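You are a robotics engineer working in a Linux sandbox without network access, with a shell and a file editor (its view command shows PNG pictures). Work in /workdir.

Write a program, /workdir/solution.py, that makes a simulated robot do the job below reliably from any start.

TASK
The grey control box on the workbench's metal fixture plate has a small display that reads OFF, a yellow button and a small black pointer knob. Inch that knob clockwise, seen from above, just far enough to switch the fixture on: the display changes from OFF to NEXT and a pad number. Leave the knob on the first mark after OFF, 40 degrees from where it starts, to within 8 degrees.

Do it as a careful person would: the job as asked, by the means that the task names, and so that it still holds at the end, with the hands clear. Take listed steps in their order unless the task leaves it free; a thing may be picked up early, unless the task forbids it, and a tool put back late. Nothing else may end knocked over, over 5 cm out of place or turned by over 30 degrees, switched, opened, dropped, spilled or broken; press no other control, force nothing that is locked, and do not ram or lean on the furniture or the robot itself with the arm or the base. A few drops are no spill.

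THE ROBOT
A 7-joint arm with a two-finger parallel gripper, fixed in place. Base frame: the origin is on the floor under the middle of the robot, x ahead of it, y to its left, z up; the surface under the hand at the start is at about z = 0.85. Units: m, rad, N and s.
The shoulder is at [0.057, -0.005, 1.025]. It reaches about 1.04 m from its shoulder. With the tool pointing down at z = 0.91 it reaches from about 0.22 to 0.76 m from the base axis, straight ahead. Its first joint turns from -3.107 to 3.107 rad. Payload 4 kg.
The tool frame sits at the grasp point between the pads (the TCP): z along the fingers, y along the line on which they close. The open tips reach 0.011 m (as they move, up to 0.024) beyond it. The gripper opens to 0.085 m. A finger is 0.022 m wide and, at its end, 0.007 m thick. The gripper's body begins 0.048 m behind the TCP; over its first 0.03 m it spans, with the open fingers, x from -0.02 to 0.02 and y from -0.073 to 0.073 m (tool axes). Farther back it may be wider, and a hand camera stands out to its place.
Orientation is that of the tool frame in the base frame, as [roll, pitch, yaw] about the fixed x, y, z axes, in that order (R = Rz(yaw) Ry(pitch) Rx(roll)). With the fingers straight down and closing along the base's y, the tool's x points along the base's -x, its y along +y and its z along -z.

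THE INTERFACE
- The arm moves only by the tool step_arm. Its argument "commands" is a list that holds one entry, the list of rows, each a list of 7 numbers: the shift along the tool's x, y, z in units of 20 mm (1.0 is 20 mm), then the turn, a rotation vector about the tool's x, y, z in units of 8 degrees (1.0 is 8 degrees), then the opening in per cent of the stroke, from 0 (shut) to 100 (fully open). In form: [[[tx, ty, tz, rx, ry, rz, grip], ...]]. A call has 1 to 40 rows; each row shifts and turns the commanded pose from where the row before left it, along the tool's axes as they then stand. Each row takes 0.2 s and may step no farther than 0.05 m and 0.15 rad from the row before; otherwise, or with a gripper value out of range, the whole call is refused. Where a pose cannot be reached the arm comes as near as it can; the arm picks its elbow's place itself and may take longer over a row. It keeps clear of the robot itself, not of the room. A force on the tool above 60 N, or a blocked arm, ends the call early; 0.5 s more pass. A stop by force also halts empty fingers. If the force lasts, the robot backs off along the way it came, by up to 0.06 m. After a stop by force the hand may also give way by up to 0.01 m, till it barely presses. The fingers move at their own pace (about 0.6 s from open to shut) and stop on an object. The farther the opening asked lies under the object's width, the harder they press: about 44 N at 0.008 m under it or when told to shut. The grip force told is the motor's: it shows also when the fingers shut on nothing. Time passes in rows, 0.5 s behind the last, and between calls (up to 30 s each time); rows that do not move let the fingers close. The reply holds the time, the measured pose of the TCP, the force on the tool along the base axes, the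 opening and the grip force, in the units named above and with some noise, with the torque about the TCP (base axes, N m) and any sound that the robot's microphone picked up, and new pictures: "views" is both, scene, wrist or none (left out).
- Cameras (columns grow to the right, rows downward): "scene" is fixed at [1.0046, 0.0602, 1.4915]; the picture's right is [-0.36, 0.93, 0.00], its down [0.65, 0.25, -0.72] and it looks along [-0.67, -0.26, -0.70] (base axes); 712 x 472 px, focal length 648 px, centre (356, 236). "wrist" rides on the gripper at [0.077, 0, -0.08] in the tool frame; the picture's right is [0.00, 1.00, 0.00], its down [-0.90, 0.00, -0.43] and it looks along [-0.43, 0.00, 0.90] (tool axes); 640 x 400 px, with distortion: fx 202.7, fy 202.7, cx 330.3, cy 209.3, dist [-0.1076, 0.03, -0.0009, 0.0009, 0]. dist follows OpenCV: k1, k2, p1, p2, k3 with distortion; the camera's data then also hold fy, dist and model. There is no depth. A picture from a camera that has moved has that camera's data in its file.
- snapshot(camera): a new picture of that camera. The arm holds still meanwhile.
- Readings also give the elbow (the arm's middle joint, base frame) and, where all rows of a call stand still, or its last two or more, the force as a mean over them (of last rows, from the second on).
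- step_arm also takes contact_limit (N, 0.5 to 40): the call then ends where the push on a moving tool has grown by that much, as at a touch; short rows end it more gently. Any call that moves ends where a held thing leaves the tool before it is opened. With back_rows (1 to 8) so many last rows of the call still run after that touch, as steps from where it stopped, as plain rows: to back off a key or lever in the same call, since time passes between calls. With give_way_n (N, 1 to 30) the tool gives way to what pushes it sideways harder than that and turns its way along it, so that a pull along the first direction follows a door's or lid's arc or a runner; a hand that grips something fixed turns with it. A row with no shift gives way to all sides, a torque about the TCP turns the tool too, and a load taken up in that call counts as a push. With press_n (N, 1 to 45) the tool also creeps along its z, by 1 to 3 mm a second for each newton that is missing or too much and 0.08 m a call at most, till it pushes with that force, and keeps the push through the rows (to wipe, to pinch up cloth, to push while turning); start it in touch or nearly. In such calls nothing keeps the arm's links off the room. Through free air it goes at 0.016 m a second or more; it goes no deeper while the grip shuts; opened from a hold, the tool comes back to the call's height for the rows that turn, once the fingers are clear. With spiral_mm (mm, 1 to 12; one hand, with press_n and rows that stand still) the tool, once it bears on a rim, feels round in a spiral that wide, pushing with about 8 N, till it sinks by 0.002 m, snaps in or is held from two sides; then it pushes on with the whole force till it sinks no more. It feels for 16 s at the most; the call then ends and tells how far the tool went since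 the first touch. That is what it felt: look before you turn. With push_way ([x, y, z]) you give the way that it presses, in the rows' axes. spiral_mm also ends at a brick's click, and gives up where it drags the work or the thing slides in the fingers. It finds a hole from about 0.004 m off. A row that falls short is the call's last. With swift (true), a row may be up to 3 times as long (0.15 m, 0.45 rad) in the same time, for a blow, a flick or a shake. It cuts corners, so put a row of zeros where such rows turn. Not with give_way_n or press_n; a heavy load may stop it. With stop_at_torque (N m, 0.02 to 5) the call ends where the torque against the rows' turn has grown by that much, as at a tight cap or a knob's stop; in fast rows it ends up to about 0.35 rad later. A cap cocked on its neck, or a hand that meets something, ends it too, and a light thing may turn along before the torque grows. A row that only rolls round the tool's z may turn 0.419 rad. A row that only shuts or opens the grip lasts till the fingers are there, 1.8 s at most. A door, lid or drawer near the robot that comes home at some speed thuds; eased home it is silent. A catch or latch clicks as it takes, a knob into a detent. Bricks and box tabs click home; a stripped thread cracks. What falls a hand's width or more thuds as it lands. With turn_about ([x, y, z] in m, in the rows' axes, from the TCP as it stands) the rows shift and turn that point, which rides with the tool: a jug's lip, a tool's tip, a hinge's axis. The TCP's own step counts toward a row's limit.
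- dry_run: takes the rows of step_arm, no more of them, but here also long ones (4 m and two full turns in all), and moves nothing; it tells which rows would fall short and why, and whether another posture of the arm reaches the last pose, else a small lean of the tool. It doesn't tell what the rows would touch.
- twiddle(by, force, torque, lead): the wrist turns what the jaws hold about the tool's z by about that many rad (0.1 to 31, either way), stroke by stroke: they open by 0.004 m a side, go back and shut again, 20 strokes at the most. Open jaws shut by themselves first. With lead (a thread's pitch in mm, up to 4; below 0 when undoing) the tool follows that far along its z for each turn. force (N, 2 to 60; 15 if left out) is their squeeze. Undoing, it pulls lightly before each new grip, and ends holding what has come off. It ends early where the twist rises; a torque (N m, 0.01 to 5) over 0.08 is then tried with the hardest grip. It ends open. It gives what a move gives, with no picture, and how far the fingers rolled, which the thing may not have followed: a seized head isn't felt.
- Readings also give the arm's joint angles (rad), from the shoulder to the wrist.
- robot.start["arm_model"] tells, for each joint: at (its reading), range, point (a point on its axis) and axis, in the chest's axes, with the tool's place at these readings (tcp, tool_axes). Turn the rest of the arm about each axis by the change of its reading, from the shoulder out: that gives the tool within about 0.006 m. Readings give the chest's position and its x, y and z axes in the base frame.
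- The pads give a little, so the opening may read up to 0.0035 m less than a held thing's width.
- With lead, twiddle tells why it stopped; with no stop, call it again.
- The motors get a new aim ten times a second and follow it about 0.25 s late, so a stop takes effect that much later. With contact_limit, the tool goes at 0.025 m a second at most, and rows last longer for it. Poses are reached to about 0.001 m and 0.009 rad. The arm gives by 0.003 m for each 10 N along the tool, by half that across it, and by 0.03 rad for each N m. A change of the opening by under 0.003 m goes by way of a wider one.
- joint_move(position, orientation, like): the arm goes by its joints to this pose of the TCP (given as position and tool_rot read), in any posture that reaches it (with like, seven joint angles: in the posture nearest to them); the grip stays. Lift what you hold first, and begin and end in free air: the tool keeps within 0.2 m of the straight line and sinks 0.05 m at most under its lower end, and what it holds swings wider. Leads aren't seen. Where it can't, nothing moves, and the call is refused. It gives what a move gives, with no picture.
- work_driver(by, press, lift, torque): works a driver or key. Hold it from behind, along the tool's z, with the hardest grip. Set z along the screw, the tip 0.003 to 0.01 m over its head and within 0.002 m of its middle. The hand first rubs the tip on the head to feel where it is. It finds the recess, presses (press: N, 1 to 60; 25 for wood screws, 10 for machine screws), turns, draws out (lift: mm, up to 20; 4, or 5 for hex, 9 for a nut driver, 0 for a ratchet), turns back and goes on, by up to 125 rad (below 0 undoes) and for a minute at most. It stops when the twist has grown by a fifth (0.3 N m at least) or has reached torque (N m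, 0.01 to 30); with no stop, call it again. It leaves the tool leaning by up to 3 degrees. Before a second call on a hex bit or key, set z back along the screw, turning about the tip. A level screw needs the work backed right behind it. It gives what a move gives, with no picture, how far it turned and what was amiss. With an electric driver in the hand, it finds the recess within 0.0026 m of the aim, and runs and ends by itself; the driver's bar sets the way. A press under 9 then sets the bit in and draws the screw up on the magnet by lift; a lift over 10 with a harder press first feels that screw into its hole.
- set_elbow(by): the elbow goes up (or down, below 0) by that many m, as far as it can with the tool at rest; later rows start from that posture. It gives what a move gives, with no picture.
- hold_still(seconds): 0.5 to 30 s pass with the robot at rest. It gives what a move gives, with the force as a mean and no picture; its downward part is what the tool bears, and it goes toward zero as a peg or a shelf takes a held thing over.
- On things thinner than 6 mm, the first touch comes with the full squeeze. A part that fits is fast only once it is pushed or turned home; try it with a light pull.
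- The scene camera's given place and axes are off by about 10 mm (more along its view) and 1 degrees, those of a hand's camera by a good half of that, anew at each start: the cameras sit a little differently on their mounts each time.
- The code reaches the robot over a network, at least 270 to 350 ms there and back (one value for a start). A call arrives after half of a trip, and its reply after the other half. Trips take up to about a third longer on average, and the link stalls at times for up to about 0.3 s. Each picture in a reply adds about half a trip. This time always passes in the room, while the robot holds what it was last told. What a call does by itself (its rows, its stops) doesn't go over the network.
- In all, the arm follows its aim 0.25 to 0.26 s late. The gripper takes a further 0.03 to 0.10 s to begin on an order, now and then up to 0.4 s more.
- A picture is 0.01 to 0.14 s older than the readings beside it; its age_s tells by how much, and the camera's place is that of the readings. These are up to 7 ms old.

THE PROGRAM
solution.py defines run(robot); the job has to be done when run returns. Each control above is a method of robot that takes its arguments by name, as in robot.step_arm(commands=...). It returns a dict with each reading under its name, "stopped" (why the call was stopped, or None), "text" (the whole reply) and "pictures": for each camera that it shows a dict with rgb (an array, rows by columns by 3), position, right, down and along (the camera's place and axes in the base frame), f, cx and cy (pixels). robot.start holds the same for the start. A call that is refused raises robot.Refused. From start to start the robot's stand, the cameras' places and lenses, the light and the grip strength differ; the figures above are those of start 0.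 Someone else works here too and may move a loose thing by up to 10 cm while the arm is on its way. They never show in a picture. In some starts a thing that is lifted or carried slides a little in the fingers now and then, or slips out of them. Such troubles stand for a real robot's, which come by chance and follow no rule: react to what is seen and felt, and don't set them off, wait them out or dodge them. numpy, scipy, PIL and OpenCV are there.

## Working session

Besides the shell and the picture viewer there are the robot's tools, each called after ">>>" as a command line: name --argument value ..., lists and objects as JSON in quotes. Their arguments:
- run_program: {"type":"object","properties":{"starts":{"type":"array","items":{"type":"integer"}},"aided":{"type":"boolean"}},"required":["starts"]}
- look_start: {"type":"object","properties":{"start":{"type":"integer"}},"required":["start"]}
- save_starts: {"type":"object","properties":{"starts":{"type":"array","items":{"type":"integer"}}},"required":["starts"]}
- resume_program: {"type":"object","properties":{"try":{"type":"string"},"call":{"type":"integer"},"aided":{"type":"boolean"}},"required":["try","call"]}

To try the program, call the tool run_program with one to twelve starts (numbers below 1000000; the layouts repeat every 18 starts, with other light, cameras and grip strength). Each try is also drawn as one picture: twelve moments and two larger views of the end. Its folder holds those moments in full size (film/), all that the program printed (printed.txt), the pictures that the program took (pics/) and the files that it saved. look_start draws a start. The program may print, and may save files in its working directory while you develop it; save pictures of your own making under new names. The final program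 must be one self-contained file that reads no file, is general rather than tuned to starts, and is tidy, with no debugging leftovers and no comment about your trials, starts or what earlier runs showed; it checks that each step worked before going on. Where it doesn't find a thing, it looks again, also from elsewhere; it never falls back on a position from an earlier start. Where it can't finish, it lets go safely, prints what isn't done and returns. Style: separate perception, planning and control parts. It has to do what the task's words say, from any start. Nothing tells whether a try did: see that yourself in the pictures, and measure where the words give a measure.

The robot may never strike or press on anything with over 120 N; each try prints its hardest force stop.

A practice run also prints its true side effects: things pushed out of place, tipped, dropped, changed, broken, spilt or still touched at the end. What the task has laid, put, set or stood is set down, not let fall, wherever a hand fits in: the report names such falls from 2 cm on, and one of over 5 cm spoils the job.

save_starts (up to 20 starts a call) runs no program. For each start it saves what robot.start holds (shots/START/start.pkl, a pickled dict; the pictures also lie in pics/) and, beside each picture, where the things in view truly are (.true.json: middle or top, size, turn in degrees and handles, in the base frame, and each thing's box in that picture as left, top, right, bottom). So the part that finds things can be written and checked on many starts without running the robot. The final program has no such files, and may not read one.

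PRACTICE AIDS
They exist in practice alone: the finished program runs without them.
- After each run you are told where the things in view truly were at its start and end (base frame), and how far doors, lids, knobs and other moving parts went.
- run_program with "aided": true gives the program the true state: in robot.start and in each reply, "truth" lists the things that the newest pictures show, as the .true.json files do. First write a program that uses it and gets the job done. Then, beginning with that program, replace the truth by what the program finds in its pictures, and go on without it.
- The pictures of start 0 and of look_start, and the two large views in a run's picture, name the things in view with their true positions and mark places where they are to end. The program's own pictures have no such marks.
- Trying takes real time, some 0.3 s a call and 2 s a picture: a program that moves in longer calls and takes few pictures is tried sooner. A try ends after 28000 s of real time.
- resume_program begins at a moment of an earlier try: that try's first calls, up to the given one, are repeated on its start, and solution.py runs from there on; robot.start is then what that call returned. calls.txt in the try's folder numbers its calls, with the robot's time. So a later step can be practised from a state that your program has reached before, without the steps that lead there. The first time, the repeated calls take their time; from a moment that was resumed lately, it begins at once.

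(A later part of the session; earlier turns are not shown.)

```bash
cd /workdir; ls runs/003_start0 runs/003_start0/pics; grep -E "^move|heard|mean force|torque|tool_rot" runs/003_start0/printed.txt | cut -c1-220
```

```text
runs/003_start0:
calls.txt
film
film.png
log.pkl
pics
printed.txt
solution.py

runs/003_start0/pics:
000_scene.json
000_scene.png
000_wrist.json
000_wrist.png
001_scene.json
001_scene.png
001_wrist.json
001_wrist.png
002_wrist.json
002_wrist.png
003_wrist.json
003_wrist.png
005_wrist.json
005_wrist.png
006_wrist.json
006_wrist.png
008_scene.json
008_scene.png
008_wrist.json
008_wrist.png
009_scene.json
009_scene.png
009_wrist.json
009_wrist.png
010_scene.json
010_scene.png
010_wrist.json
010_wrist.png
011_scene.json
011_scene.png
011_wrist.json
011_wrist.png
022_scene.json
022_scene.png
022_wrist.json
022_wrist.png
023_scene.json
023_scene.png
023_wrist.json
023_wrist.png
024_wrist.json
024_wrist.png
025_wrist.json
025_wrist.png
move [ 0.5847 -0.085   1.1012] err [-0.  -1.5 -0.2] [ 0.23 -0.08 -0.19] None [0.6, 0.0, -0.2] [0.01, 0.0, 0.01] 0.0852 [-0.063, 0.223, 0.204, 1.522, -0.185, 0.986, -2.822]
move [ 0.6627 -0.085   1.0196] err [ 0.2  3.5 -1. ] [-0.31  0.21  0.02] None [-0.1, -0.5, -0.2] [0.03, 0.01, -0.04] 0.0852 [-0.044, 0.447, 0.195, 1.471, -0.229, 0.808, -2.819]
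move [ 0.705 -0.085  1.019] err [-11.7   0.7   0.7] [ 2.35  6.5  12.39] None [-0.3, 0.6, 0.1] [0.03, -0.02, 0.0] 0.0852 [0.293, 1.171, 1.895, 0.862, -1.494, 1.951, -3.065]
move [ 0.705 -0.085  1.019] err [-0.9 -0.1  0.4] [-0.09  0.29  0.08] None [0.2, -0.7, 0.0] [-0.02, 0.01, -0.04] 0.0852 [0.119, 1.086, 1.501, 0.497, -1.269, 1.955, -2.632]
move [ 0.6945 -0.1139  1.0136] err [-0.6 -0.5  1.4] [ 0.4   0.04 -0.25] None [-0.3, 1.0, 0.5] [0.0, 0.02, 0.01] 0.0852 [-0.04, 1.004, 1.171, 0.693, -1.262, 1.885, -1.503]
move [ 0.705 -0.085  0.989] err [1.6 0.4 1.4] [-0.21  0.17  0.14] None [-0.4, 0.1, 0.0] [0.0, -0.03, 0.03] 0.0852 [0.147, 1.068, 1.297, 0.595, -1.068, 1.834, -1.644]
move [ 0.705 -0.085  0.969] err [-0.4 -1.1 -2.4] [ 0.02 -0.11  0.08] None [-0.5, -0.1, -0.1] [-0.03, 0.01, 0.03] 0.0336 [0.178, 1.086, 1.293, 0.679, -1.054, 1.782, -1.602]
move [ 0.705 -0.085  0.944] err [ 0.4 -0.6  0. ] [ 0.02 -0.11  0.08] None [0.8, -0.9, -0.1] [0.0, -0.01, -0.01] 0.0336 [0.202, 1.115, 1.318, 0.738, -1.079, 1.745, -1.571]
tool_rot: [-3.142, -0.002, -2.093]
mean force: [0.15, 0.2, -0.04]
wrist_torque: [0.0, -0.01, -0.01]
move [ 0.7054 -0.0856  0.944 ] err [-0.5  0.3  0.2] [ 0.07  0.   -0.11] None [-2.4, 0.8, 0.5] [-0.15, 0.06, -0.2] 0.0087 [0.204, 1.114, 1.318, 0.74, -1.079, 1.747, -1.573]
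tool_rot: [3.14, -0.002, -2.095]
mean force: [-1.94, 0.75, 0.22]
wrist_torque: [-0.15, 0.06, -0.2]
tool_rot: [3.14, -0.002, -2.18]
mean force: [-0.31, 0.25, 0.23]
wrist_torque: [0.24, -0.01, 0.04]
tool_rot: [3.141, -0.002, -2.272]
mean force: [0.0, 0.21, 0.07]
wrist_torque: [0.25, -0.05, 0.03]
tool_rot: [3.14, -0.002, -2.36]
mean force: [-3.44, -0.26, 0.36]
wrist_torque: [-0.15, 0.07, -0.02]
tool_rot: [-3.141, -0.003, -2.449]
mean force: [-2.08, -2.43, 0.1]
wrist_torque: [0.27, -0.19, 0.02]
tool_rot: [-3.142, -0.004, -2.534]
mean force: [-1.86, -2.55, 0.38]
wrist_torque: [-0.03, 0.22, -0.06]
tool_rot: [-3.14, -0.004, -2.618]
mean force: [1.14, -2.77, 0.12]
wrist_torque: [-0.07, 0.24, -0.02]
tool_rot: [-3.138, -0.003, -2.703]
mean force: [0.12, -1.18, 1.99]
wrist_torque: [0.08, -0.21, 0.0]
tool_rot: [-3.14, -0.002, -2.796]
mean force: [0.42, -0.79, 2.89]
wrist_torque: [-0.14, 0.53, 0.06]
heard: click
move [ 0.7049 -0.0851  0.9443] err [-0.1  0.3 -0.7] [0. 0. 0.] None [-0.5, 0.1, 0.4] [0.01, 0.01, 0.02] 0.0333 [0.213, 1.129, 1.368, 0.747, -1.122, 1.761, -2.262]
tool_rot: [-3.14, -0.002, -2.796]
mean force: [-0.18, -0.36, 0.31]
wrist_torque: [0.01, 0.01, 0.02]
move [ 0.705 -0.085  0.989] err [-0.2  0.9 -1.8] [-0.09 -0.11 -0.2 ] None [0.3, 0.3, -0.4] [0.02, 0.0, -0.02] 0.0333 [0.159, 1.082, 1.349, 0.611, -1.108, 1.847, -2.334]
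move [ 0.705 -0.085  1.019] err [-0.1  0.1  0.7] [0.21 0.11 0.36] None [0.0, 0.2, -0.6] [-0.02, 0.02, -0.02] 0.0852 [0.094, 1.058, 1.335, 0.468, -1.131, 1.923, -2.656]
move [ 0.6627 -0.085   1.0196] err [-0.1  0.2  1.4] [ 0.22 -0.02  0.02] None [0.2, 0.3, -0.8] [0.01, 0.01, -0.01] 0.0852 [0.564, 0.867, 1.557, 1.485, -1.225, 1.36, -2.178]
```

View /workdir/runs/003_start0/film.png

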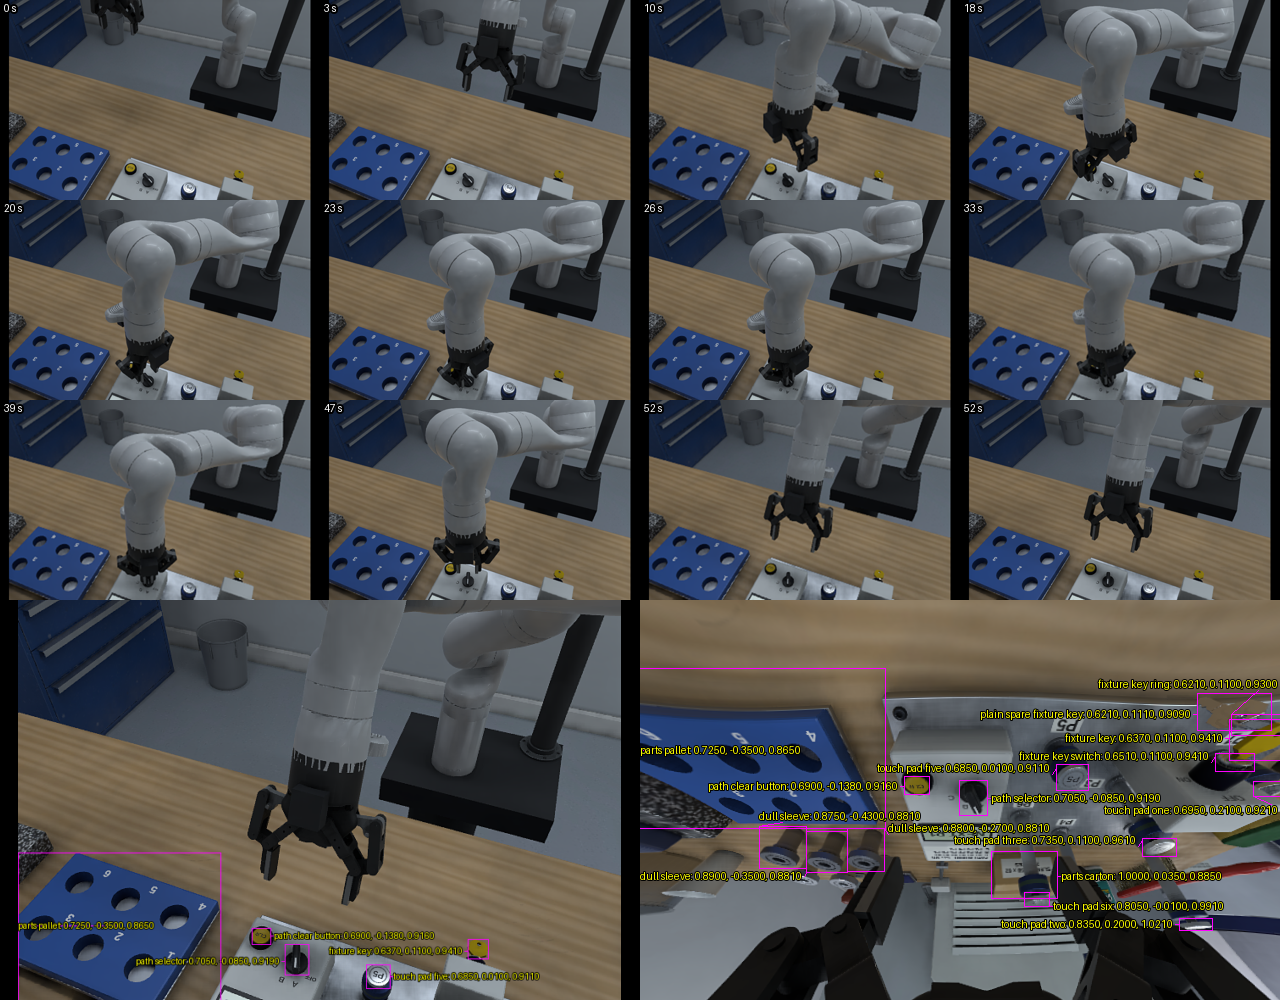

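```bash
cd /workdir; python3 - <<'E'
import pickle,numpy as np
from PIL import Image, ImageDraw
log=pickle.load(open('runs/003_start0/log.pkl','rb'))
W=Image.new('RGB',(640*3,400*5))
for i,(n,r) in enumerate(log):
    im=Image.fromarray(r['pictures']['wrist']['rgb']); ImageDraw.Draw(im).text((5,5),n,fill=(255,0,0))
    W.paste(im,(640*(i%3),400*(i//3)))
W.save('pics/w.png')
print(log[-4][1].keys())
E
```

```text
dict_keys(['stopped', 'text', 'clock', 'position', 'tool_rot', 'force', 'mean force', 'wrist_torque', 'width', 'gripper_force', 'joint angles', 'elbow', "joints allow a turn about the tool's z of", 'chest position', 'chest axes', 'truth', 'pictures'])
```

View /workdir/pics/w.png

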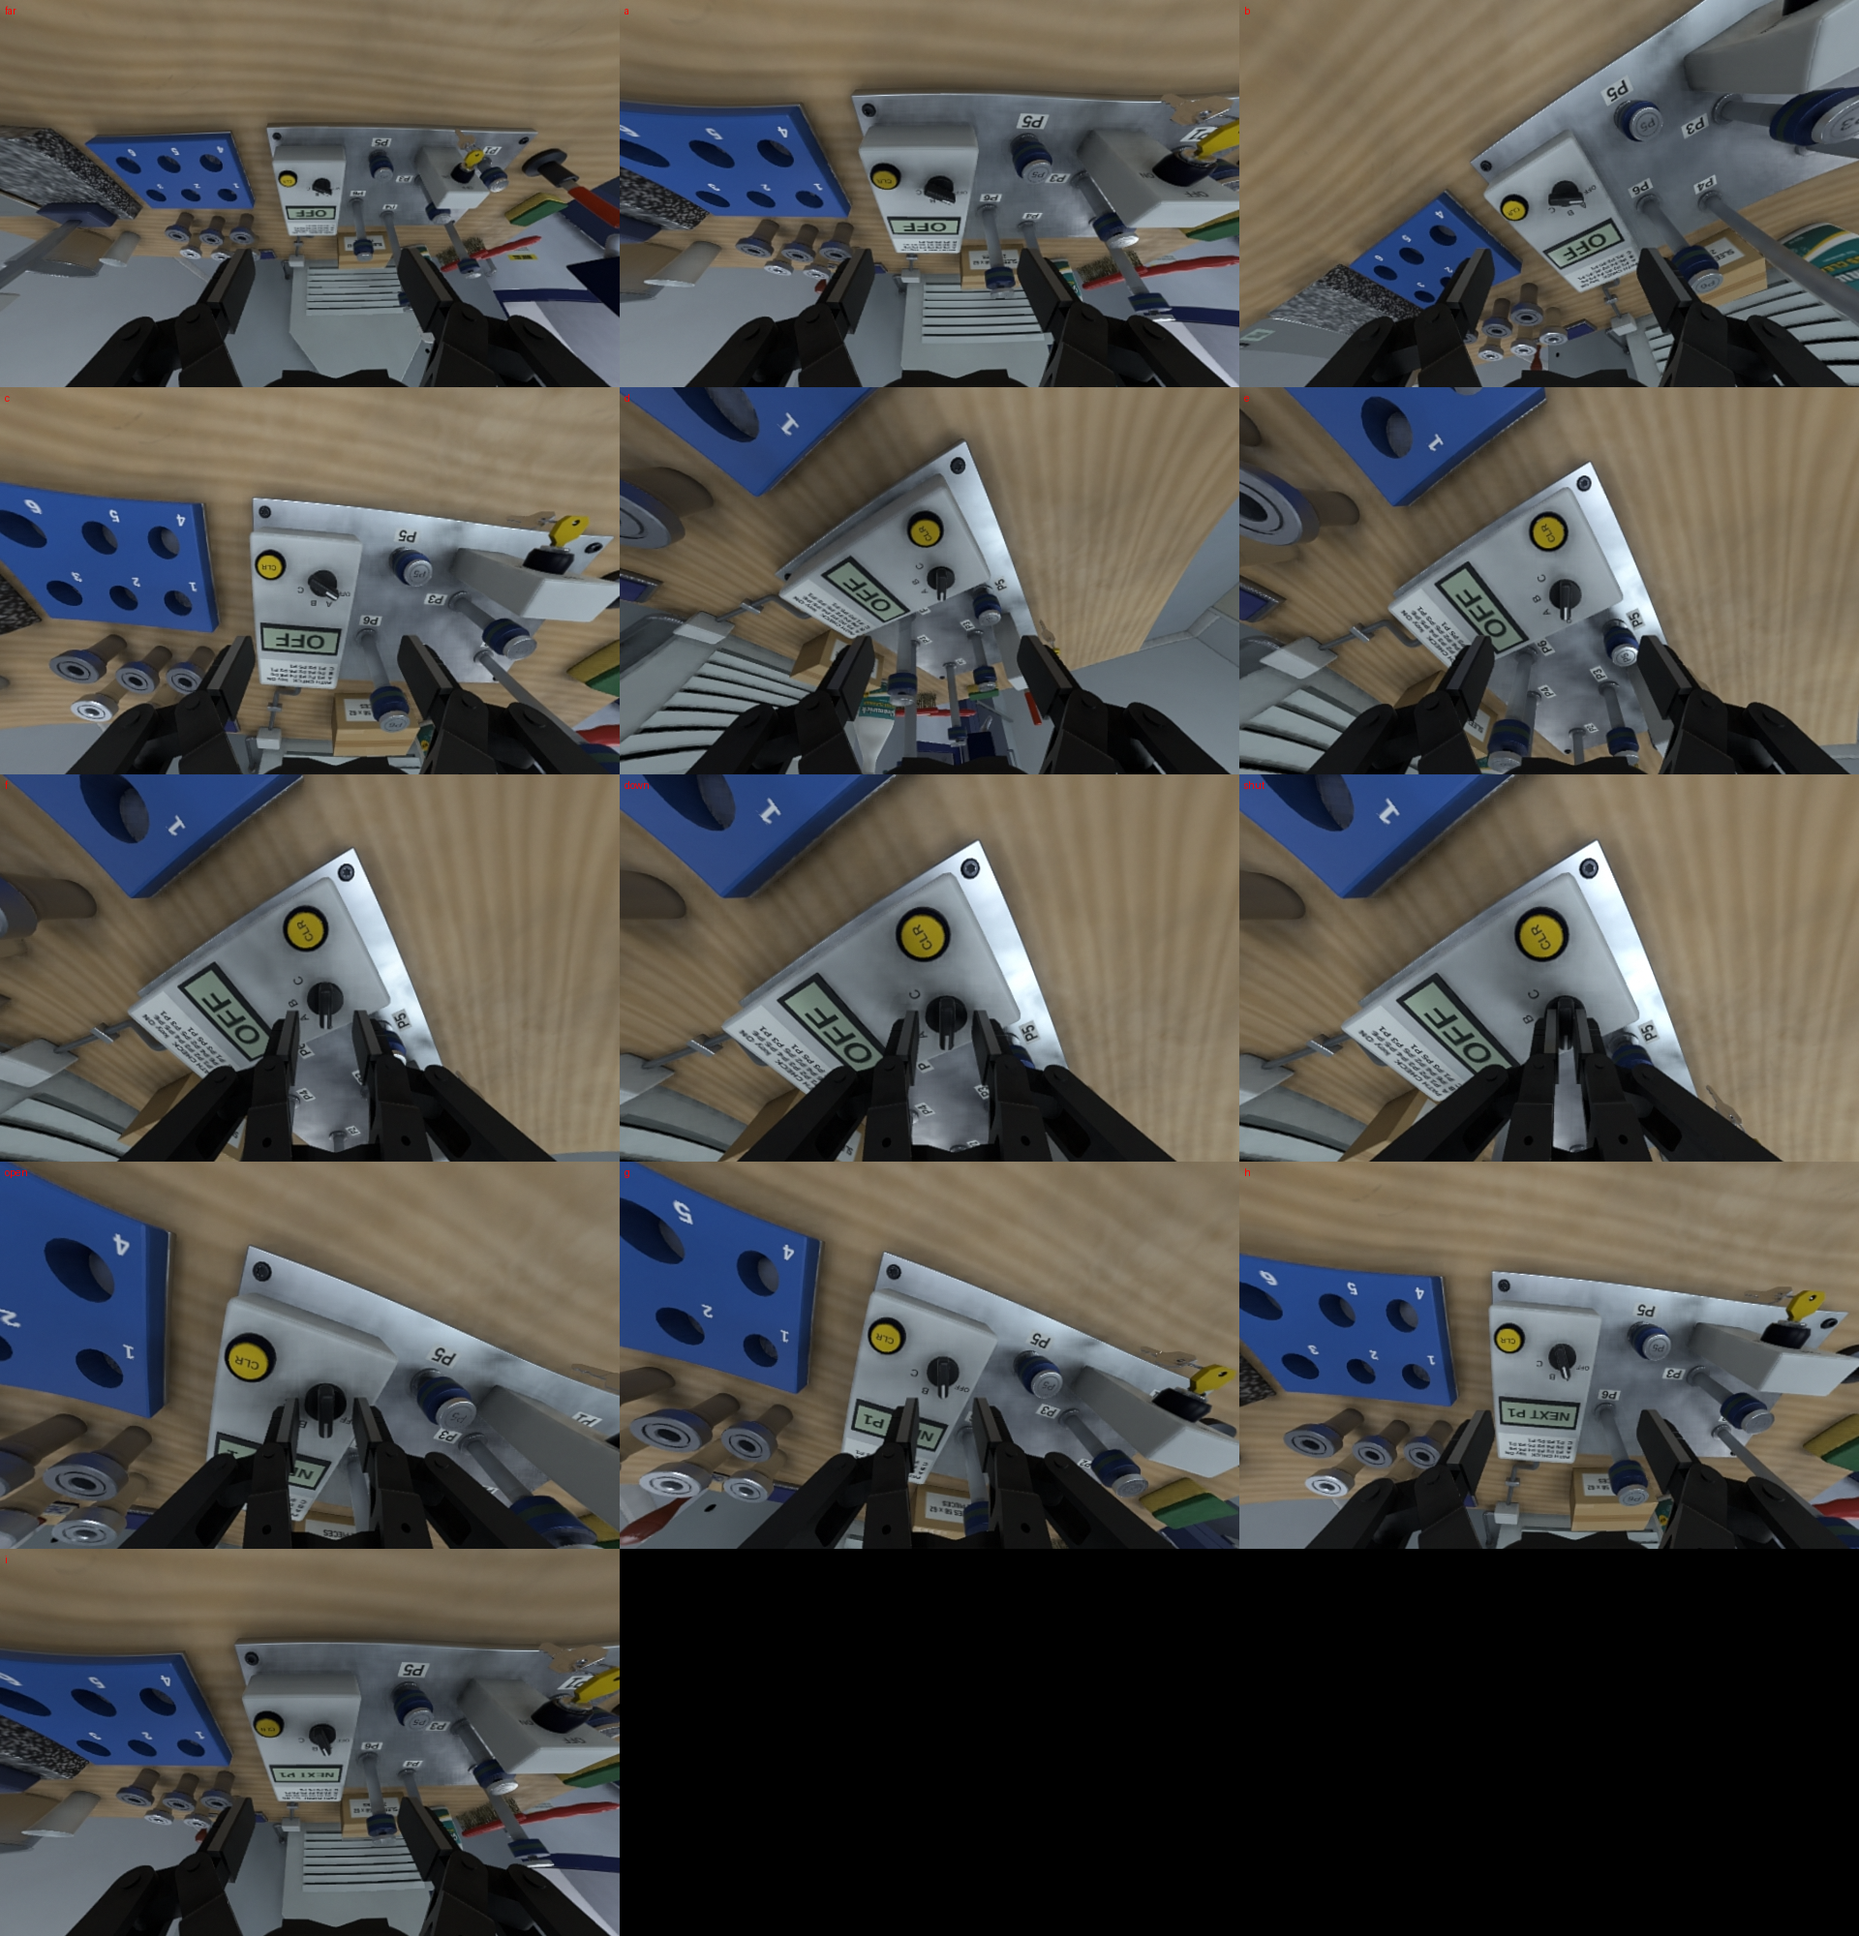

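```bash
cd /workdir; python3 - <<'E'
import pickle,numpy as np
from PIL import Image, ImageDraw
log=dict(pickle.load(open('runs/003_start0/log.pkl','rb')))
W=Image.new('RGB',(480*4,480*2))
C={'a':(332,197),'b':(336,202),'c':(335,205),'d':(332,202),'e':(336,212),'f':(336,234),'down':(337,250),'g':(334,222)}
for i,(n,(x,y)) in enumerate(C.items()):
    a=log[n]['pictures']['wrist']['rgb'][y-40:y+40,x-40:x+40]
    a=(255*(a/255.)**0.6).astype(np.uint8)
    W.paste(Image.fromarray(a).resize((480,480),Image.BICUBIC),(480*(i%4),480*(i//4)))
W.save('pics/w.png')
E
```

```text
(no output)
```

View /workdir/pics/w.png

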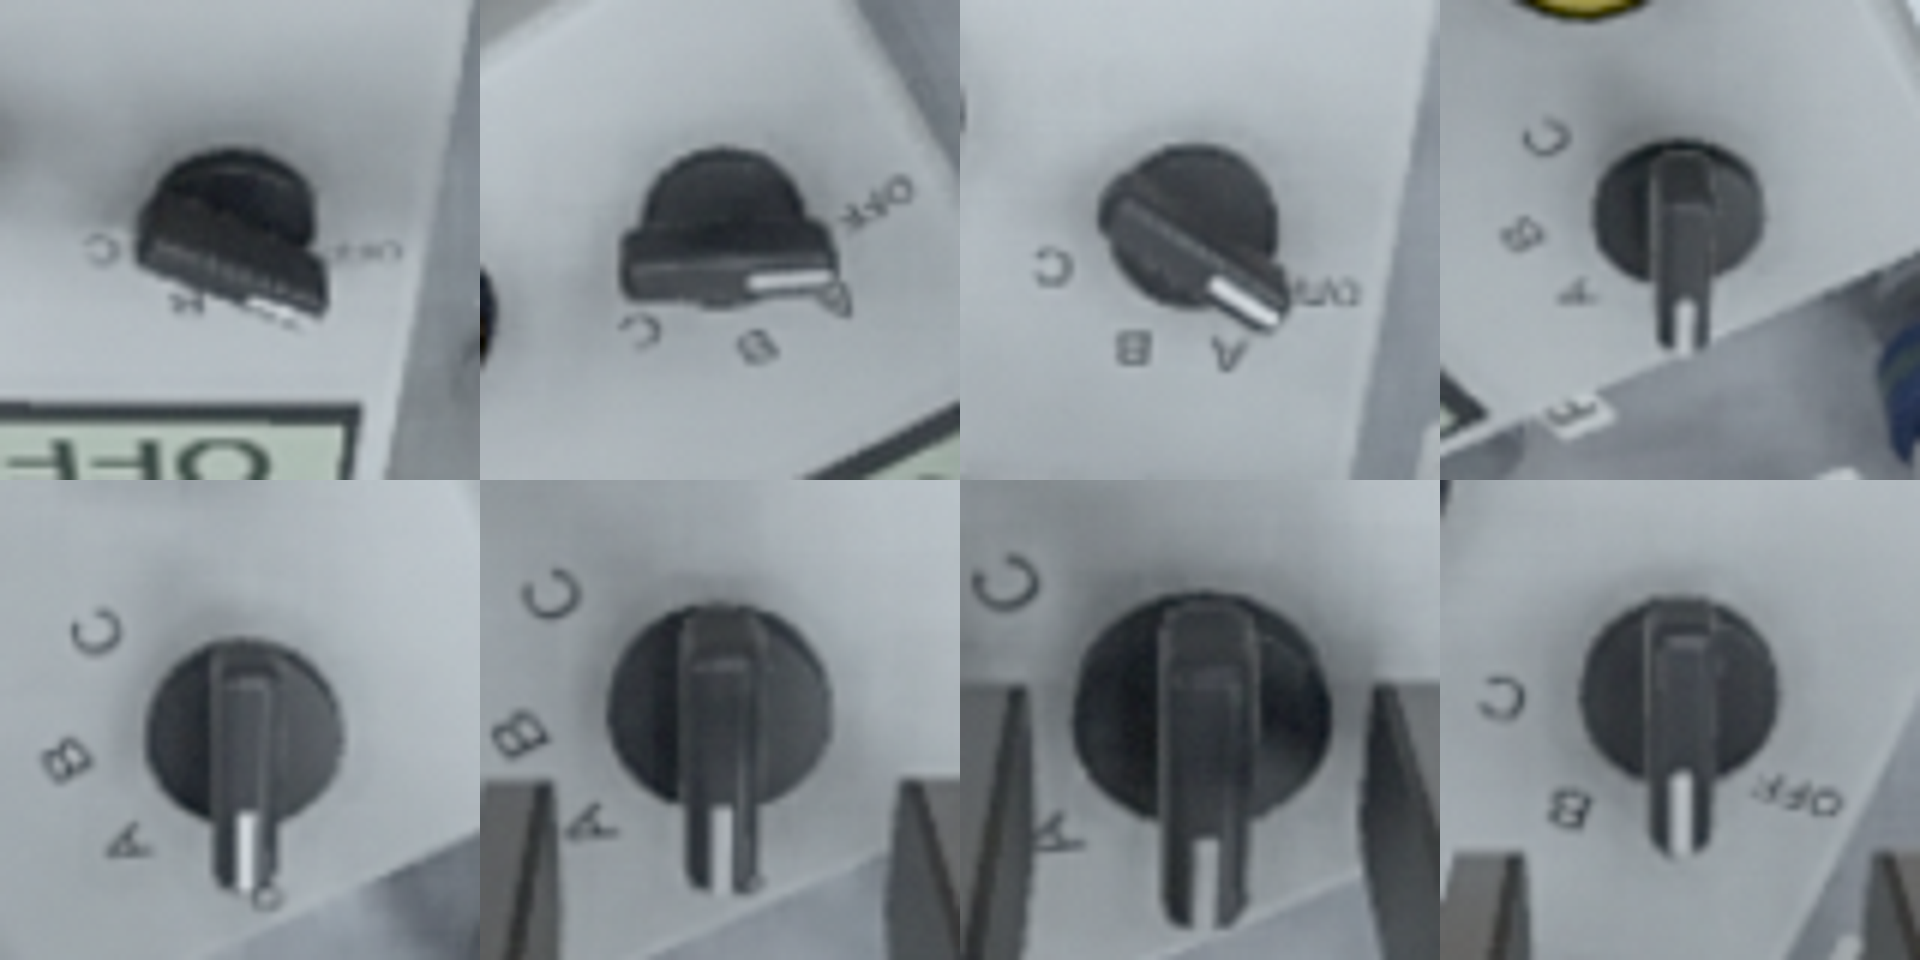

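```bash
cd /workdir; cat > solution.py <<'E'
import numpy as np, pickle
from scipy.spatial.transform import Rotation as Ro

def pose(r):
    return np.array(r['position'],float), Ro.from_euler('xyz', r['tool_rot']).as_matrix()
def down(psi, lean=0, lean_dir=180):
    a=np.radians(psi); x=np.array([np.cos(a),np.sin(a),0]); z=np.array([0,0,-1.])
    R=np.c_[x,np.cross(z,x),z]
    d=np.radians(lean_dir)
    return Ro.from_rotvec(np.radians(lean)*np.array([-np.sin(d),np.cos(d),0])).as_matrix()@R
class Arm:
    def __init__(s,robot):
        s.robot=robot; s.r=robot.start; s.grip=100; s.cmd=pose(s.r)
    def move(s,p,R,step=0.025,turn=0.10,views='none',settle=2,**kw):
        p0,R0=s.cmd
        rv=Ro.from_matrix(R0.T@R).as_rotvec()
        n=int(max(1,np.ceil(np.linalg.norm(p-p0)/step),np.ceil(np.linalg.norm(rv)/turn)))
        rows=[]
        for i in range(n):
            Ri=R0@Ro.from_rotvec(rv*i/n).as_matrix()
            rows.append([*(Ri.T@(p-p0)/n/0.02),*(rv/n/np.radians(8)),s.grip])
        rows+=[[0]*6+[s.grip]]*settle
        rows=[[float(v) for v in r] for r in rows]
        if views!='none': kw['views']=views
        s.r=s.robot.step_arm(commands=[rows],**kw)
        s.cmd=(p,R)
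        s.show('move')
        return s.r
    def show(s,n):
        p,R=s.cmd
        p1,R1=pose(s.r)
        print(n,s.r['clock'],'err',np.round((p1-p)*1000,1),np.round(np.degrees(Ro.from_matrix(R1.T@R).as_rotvec()),2),s.r['stopped'],s.r['joint angles'])
def run(robot):
    t=[x for x in robot.start['truth'] if x['name']=='path selector']
    K=np.array(t[0]['pivot'])+[0,0,0.018]
    arm=Arm(robot); log=[('start',robot.start)]
    az=np.arctan2(K[1],K[0]-0.057)
    R=down(205,15,180); p=K+[-0.15,0,0.19]
    r=robot.joint_move(position=p.tolist(),orientation=Ro.from_matrix(R).as_euler('xyz').tolist(),like=[float(az),0.3,0,1.4,0,1.2,float(np.radians(205-360)-az)])
    arm.r=r; arm.cmd=(p,R); arm.show('joint'); print(r['text'])
    log.append(('far',robot.snapshot(camera='wrist')))
    def view(name,dist,psi,lean,ld,off=(0,0,0)):
        R=down(psi,lean,ld); p=K-R[:,2]*dist+off
        r=arm.move(p,R,settle=2)
        r=robot.snapshot(camera='wrist'); log.append((name,r))
        if 'position' in r: arm.r=r; arm.show('   snap')
    view('a',0.09,205,25,170,(0.01,-0.02,0))
    view('b',0.085,200,0,180,(0,-0.02,0))
    view('c',0.08,290,0,180)
    view('d',0.08,270,25,270)
    view('e',0.08,250,25,160)
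    view('f',0.065,240,0,180)
    pickle.dump((K,log),open('log.pkl','wb'))
E
```

```text
(no output)
```

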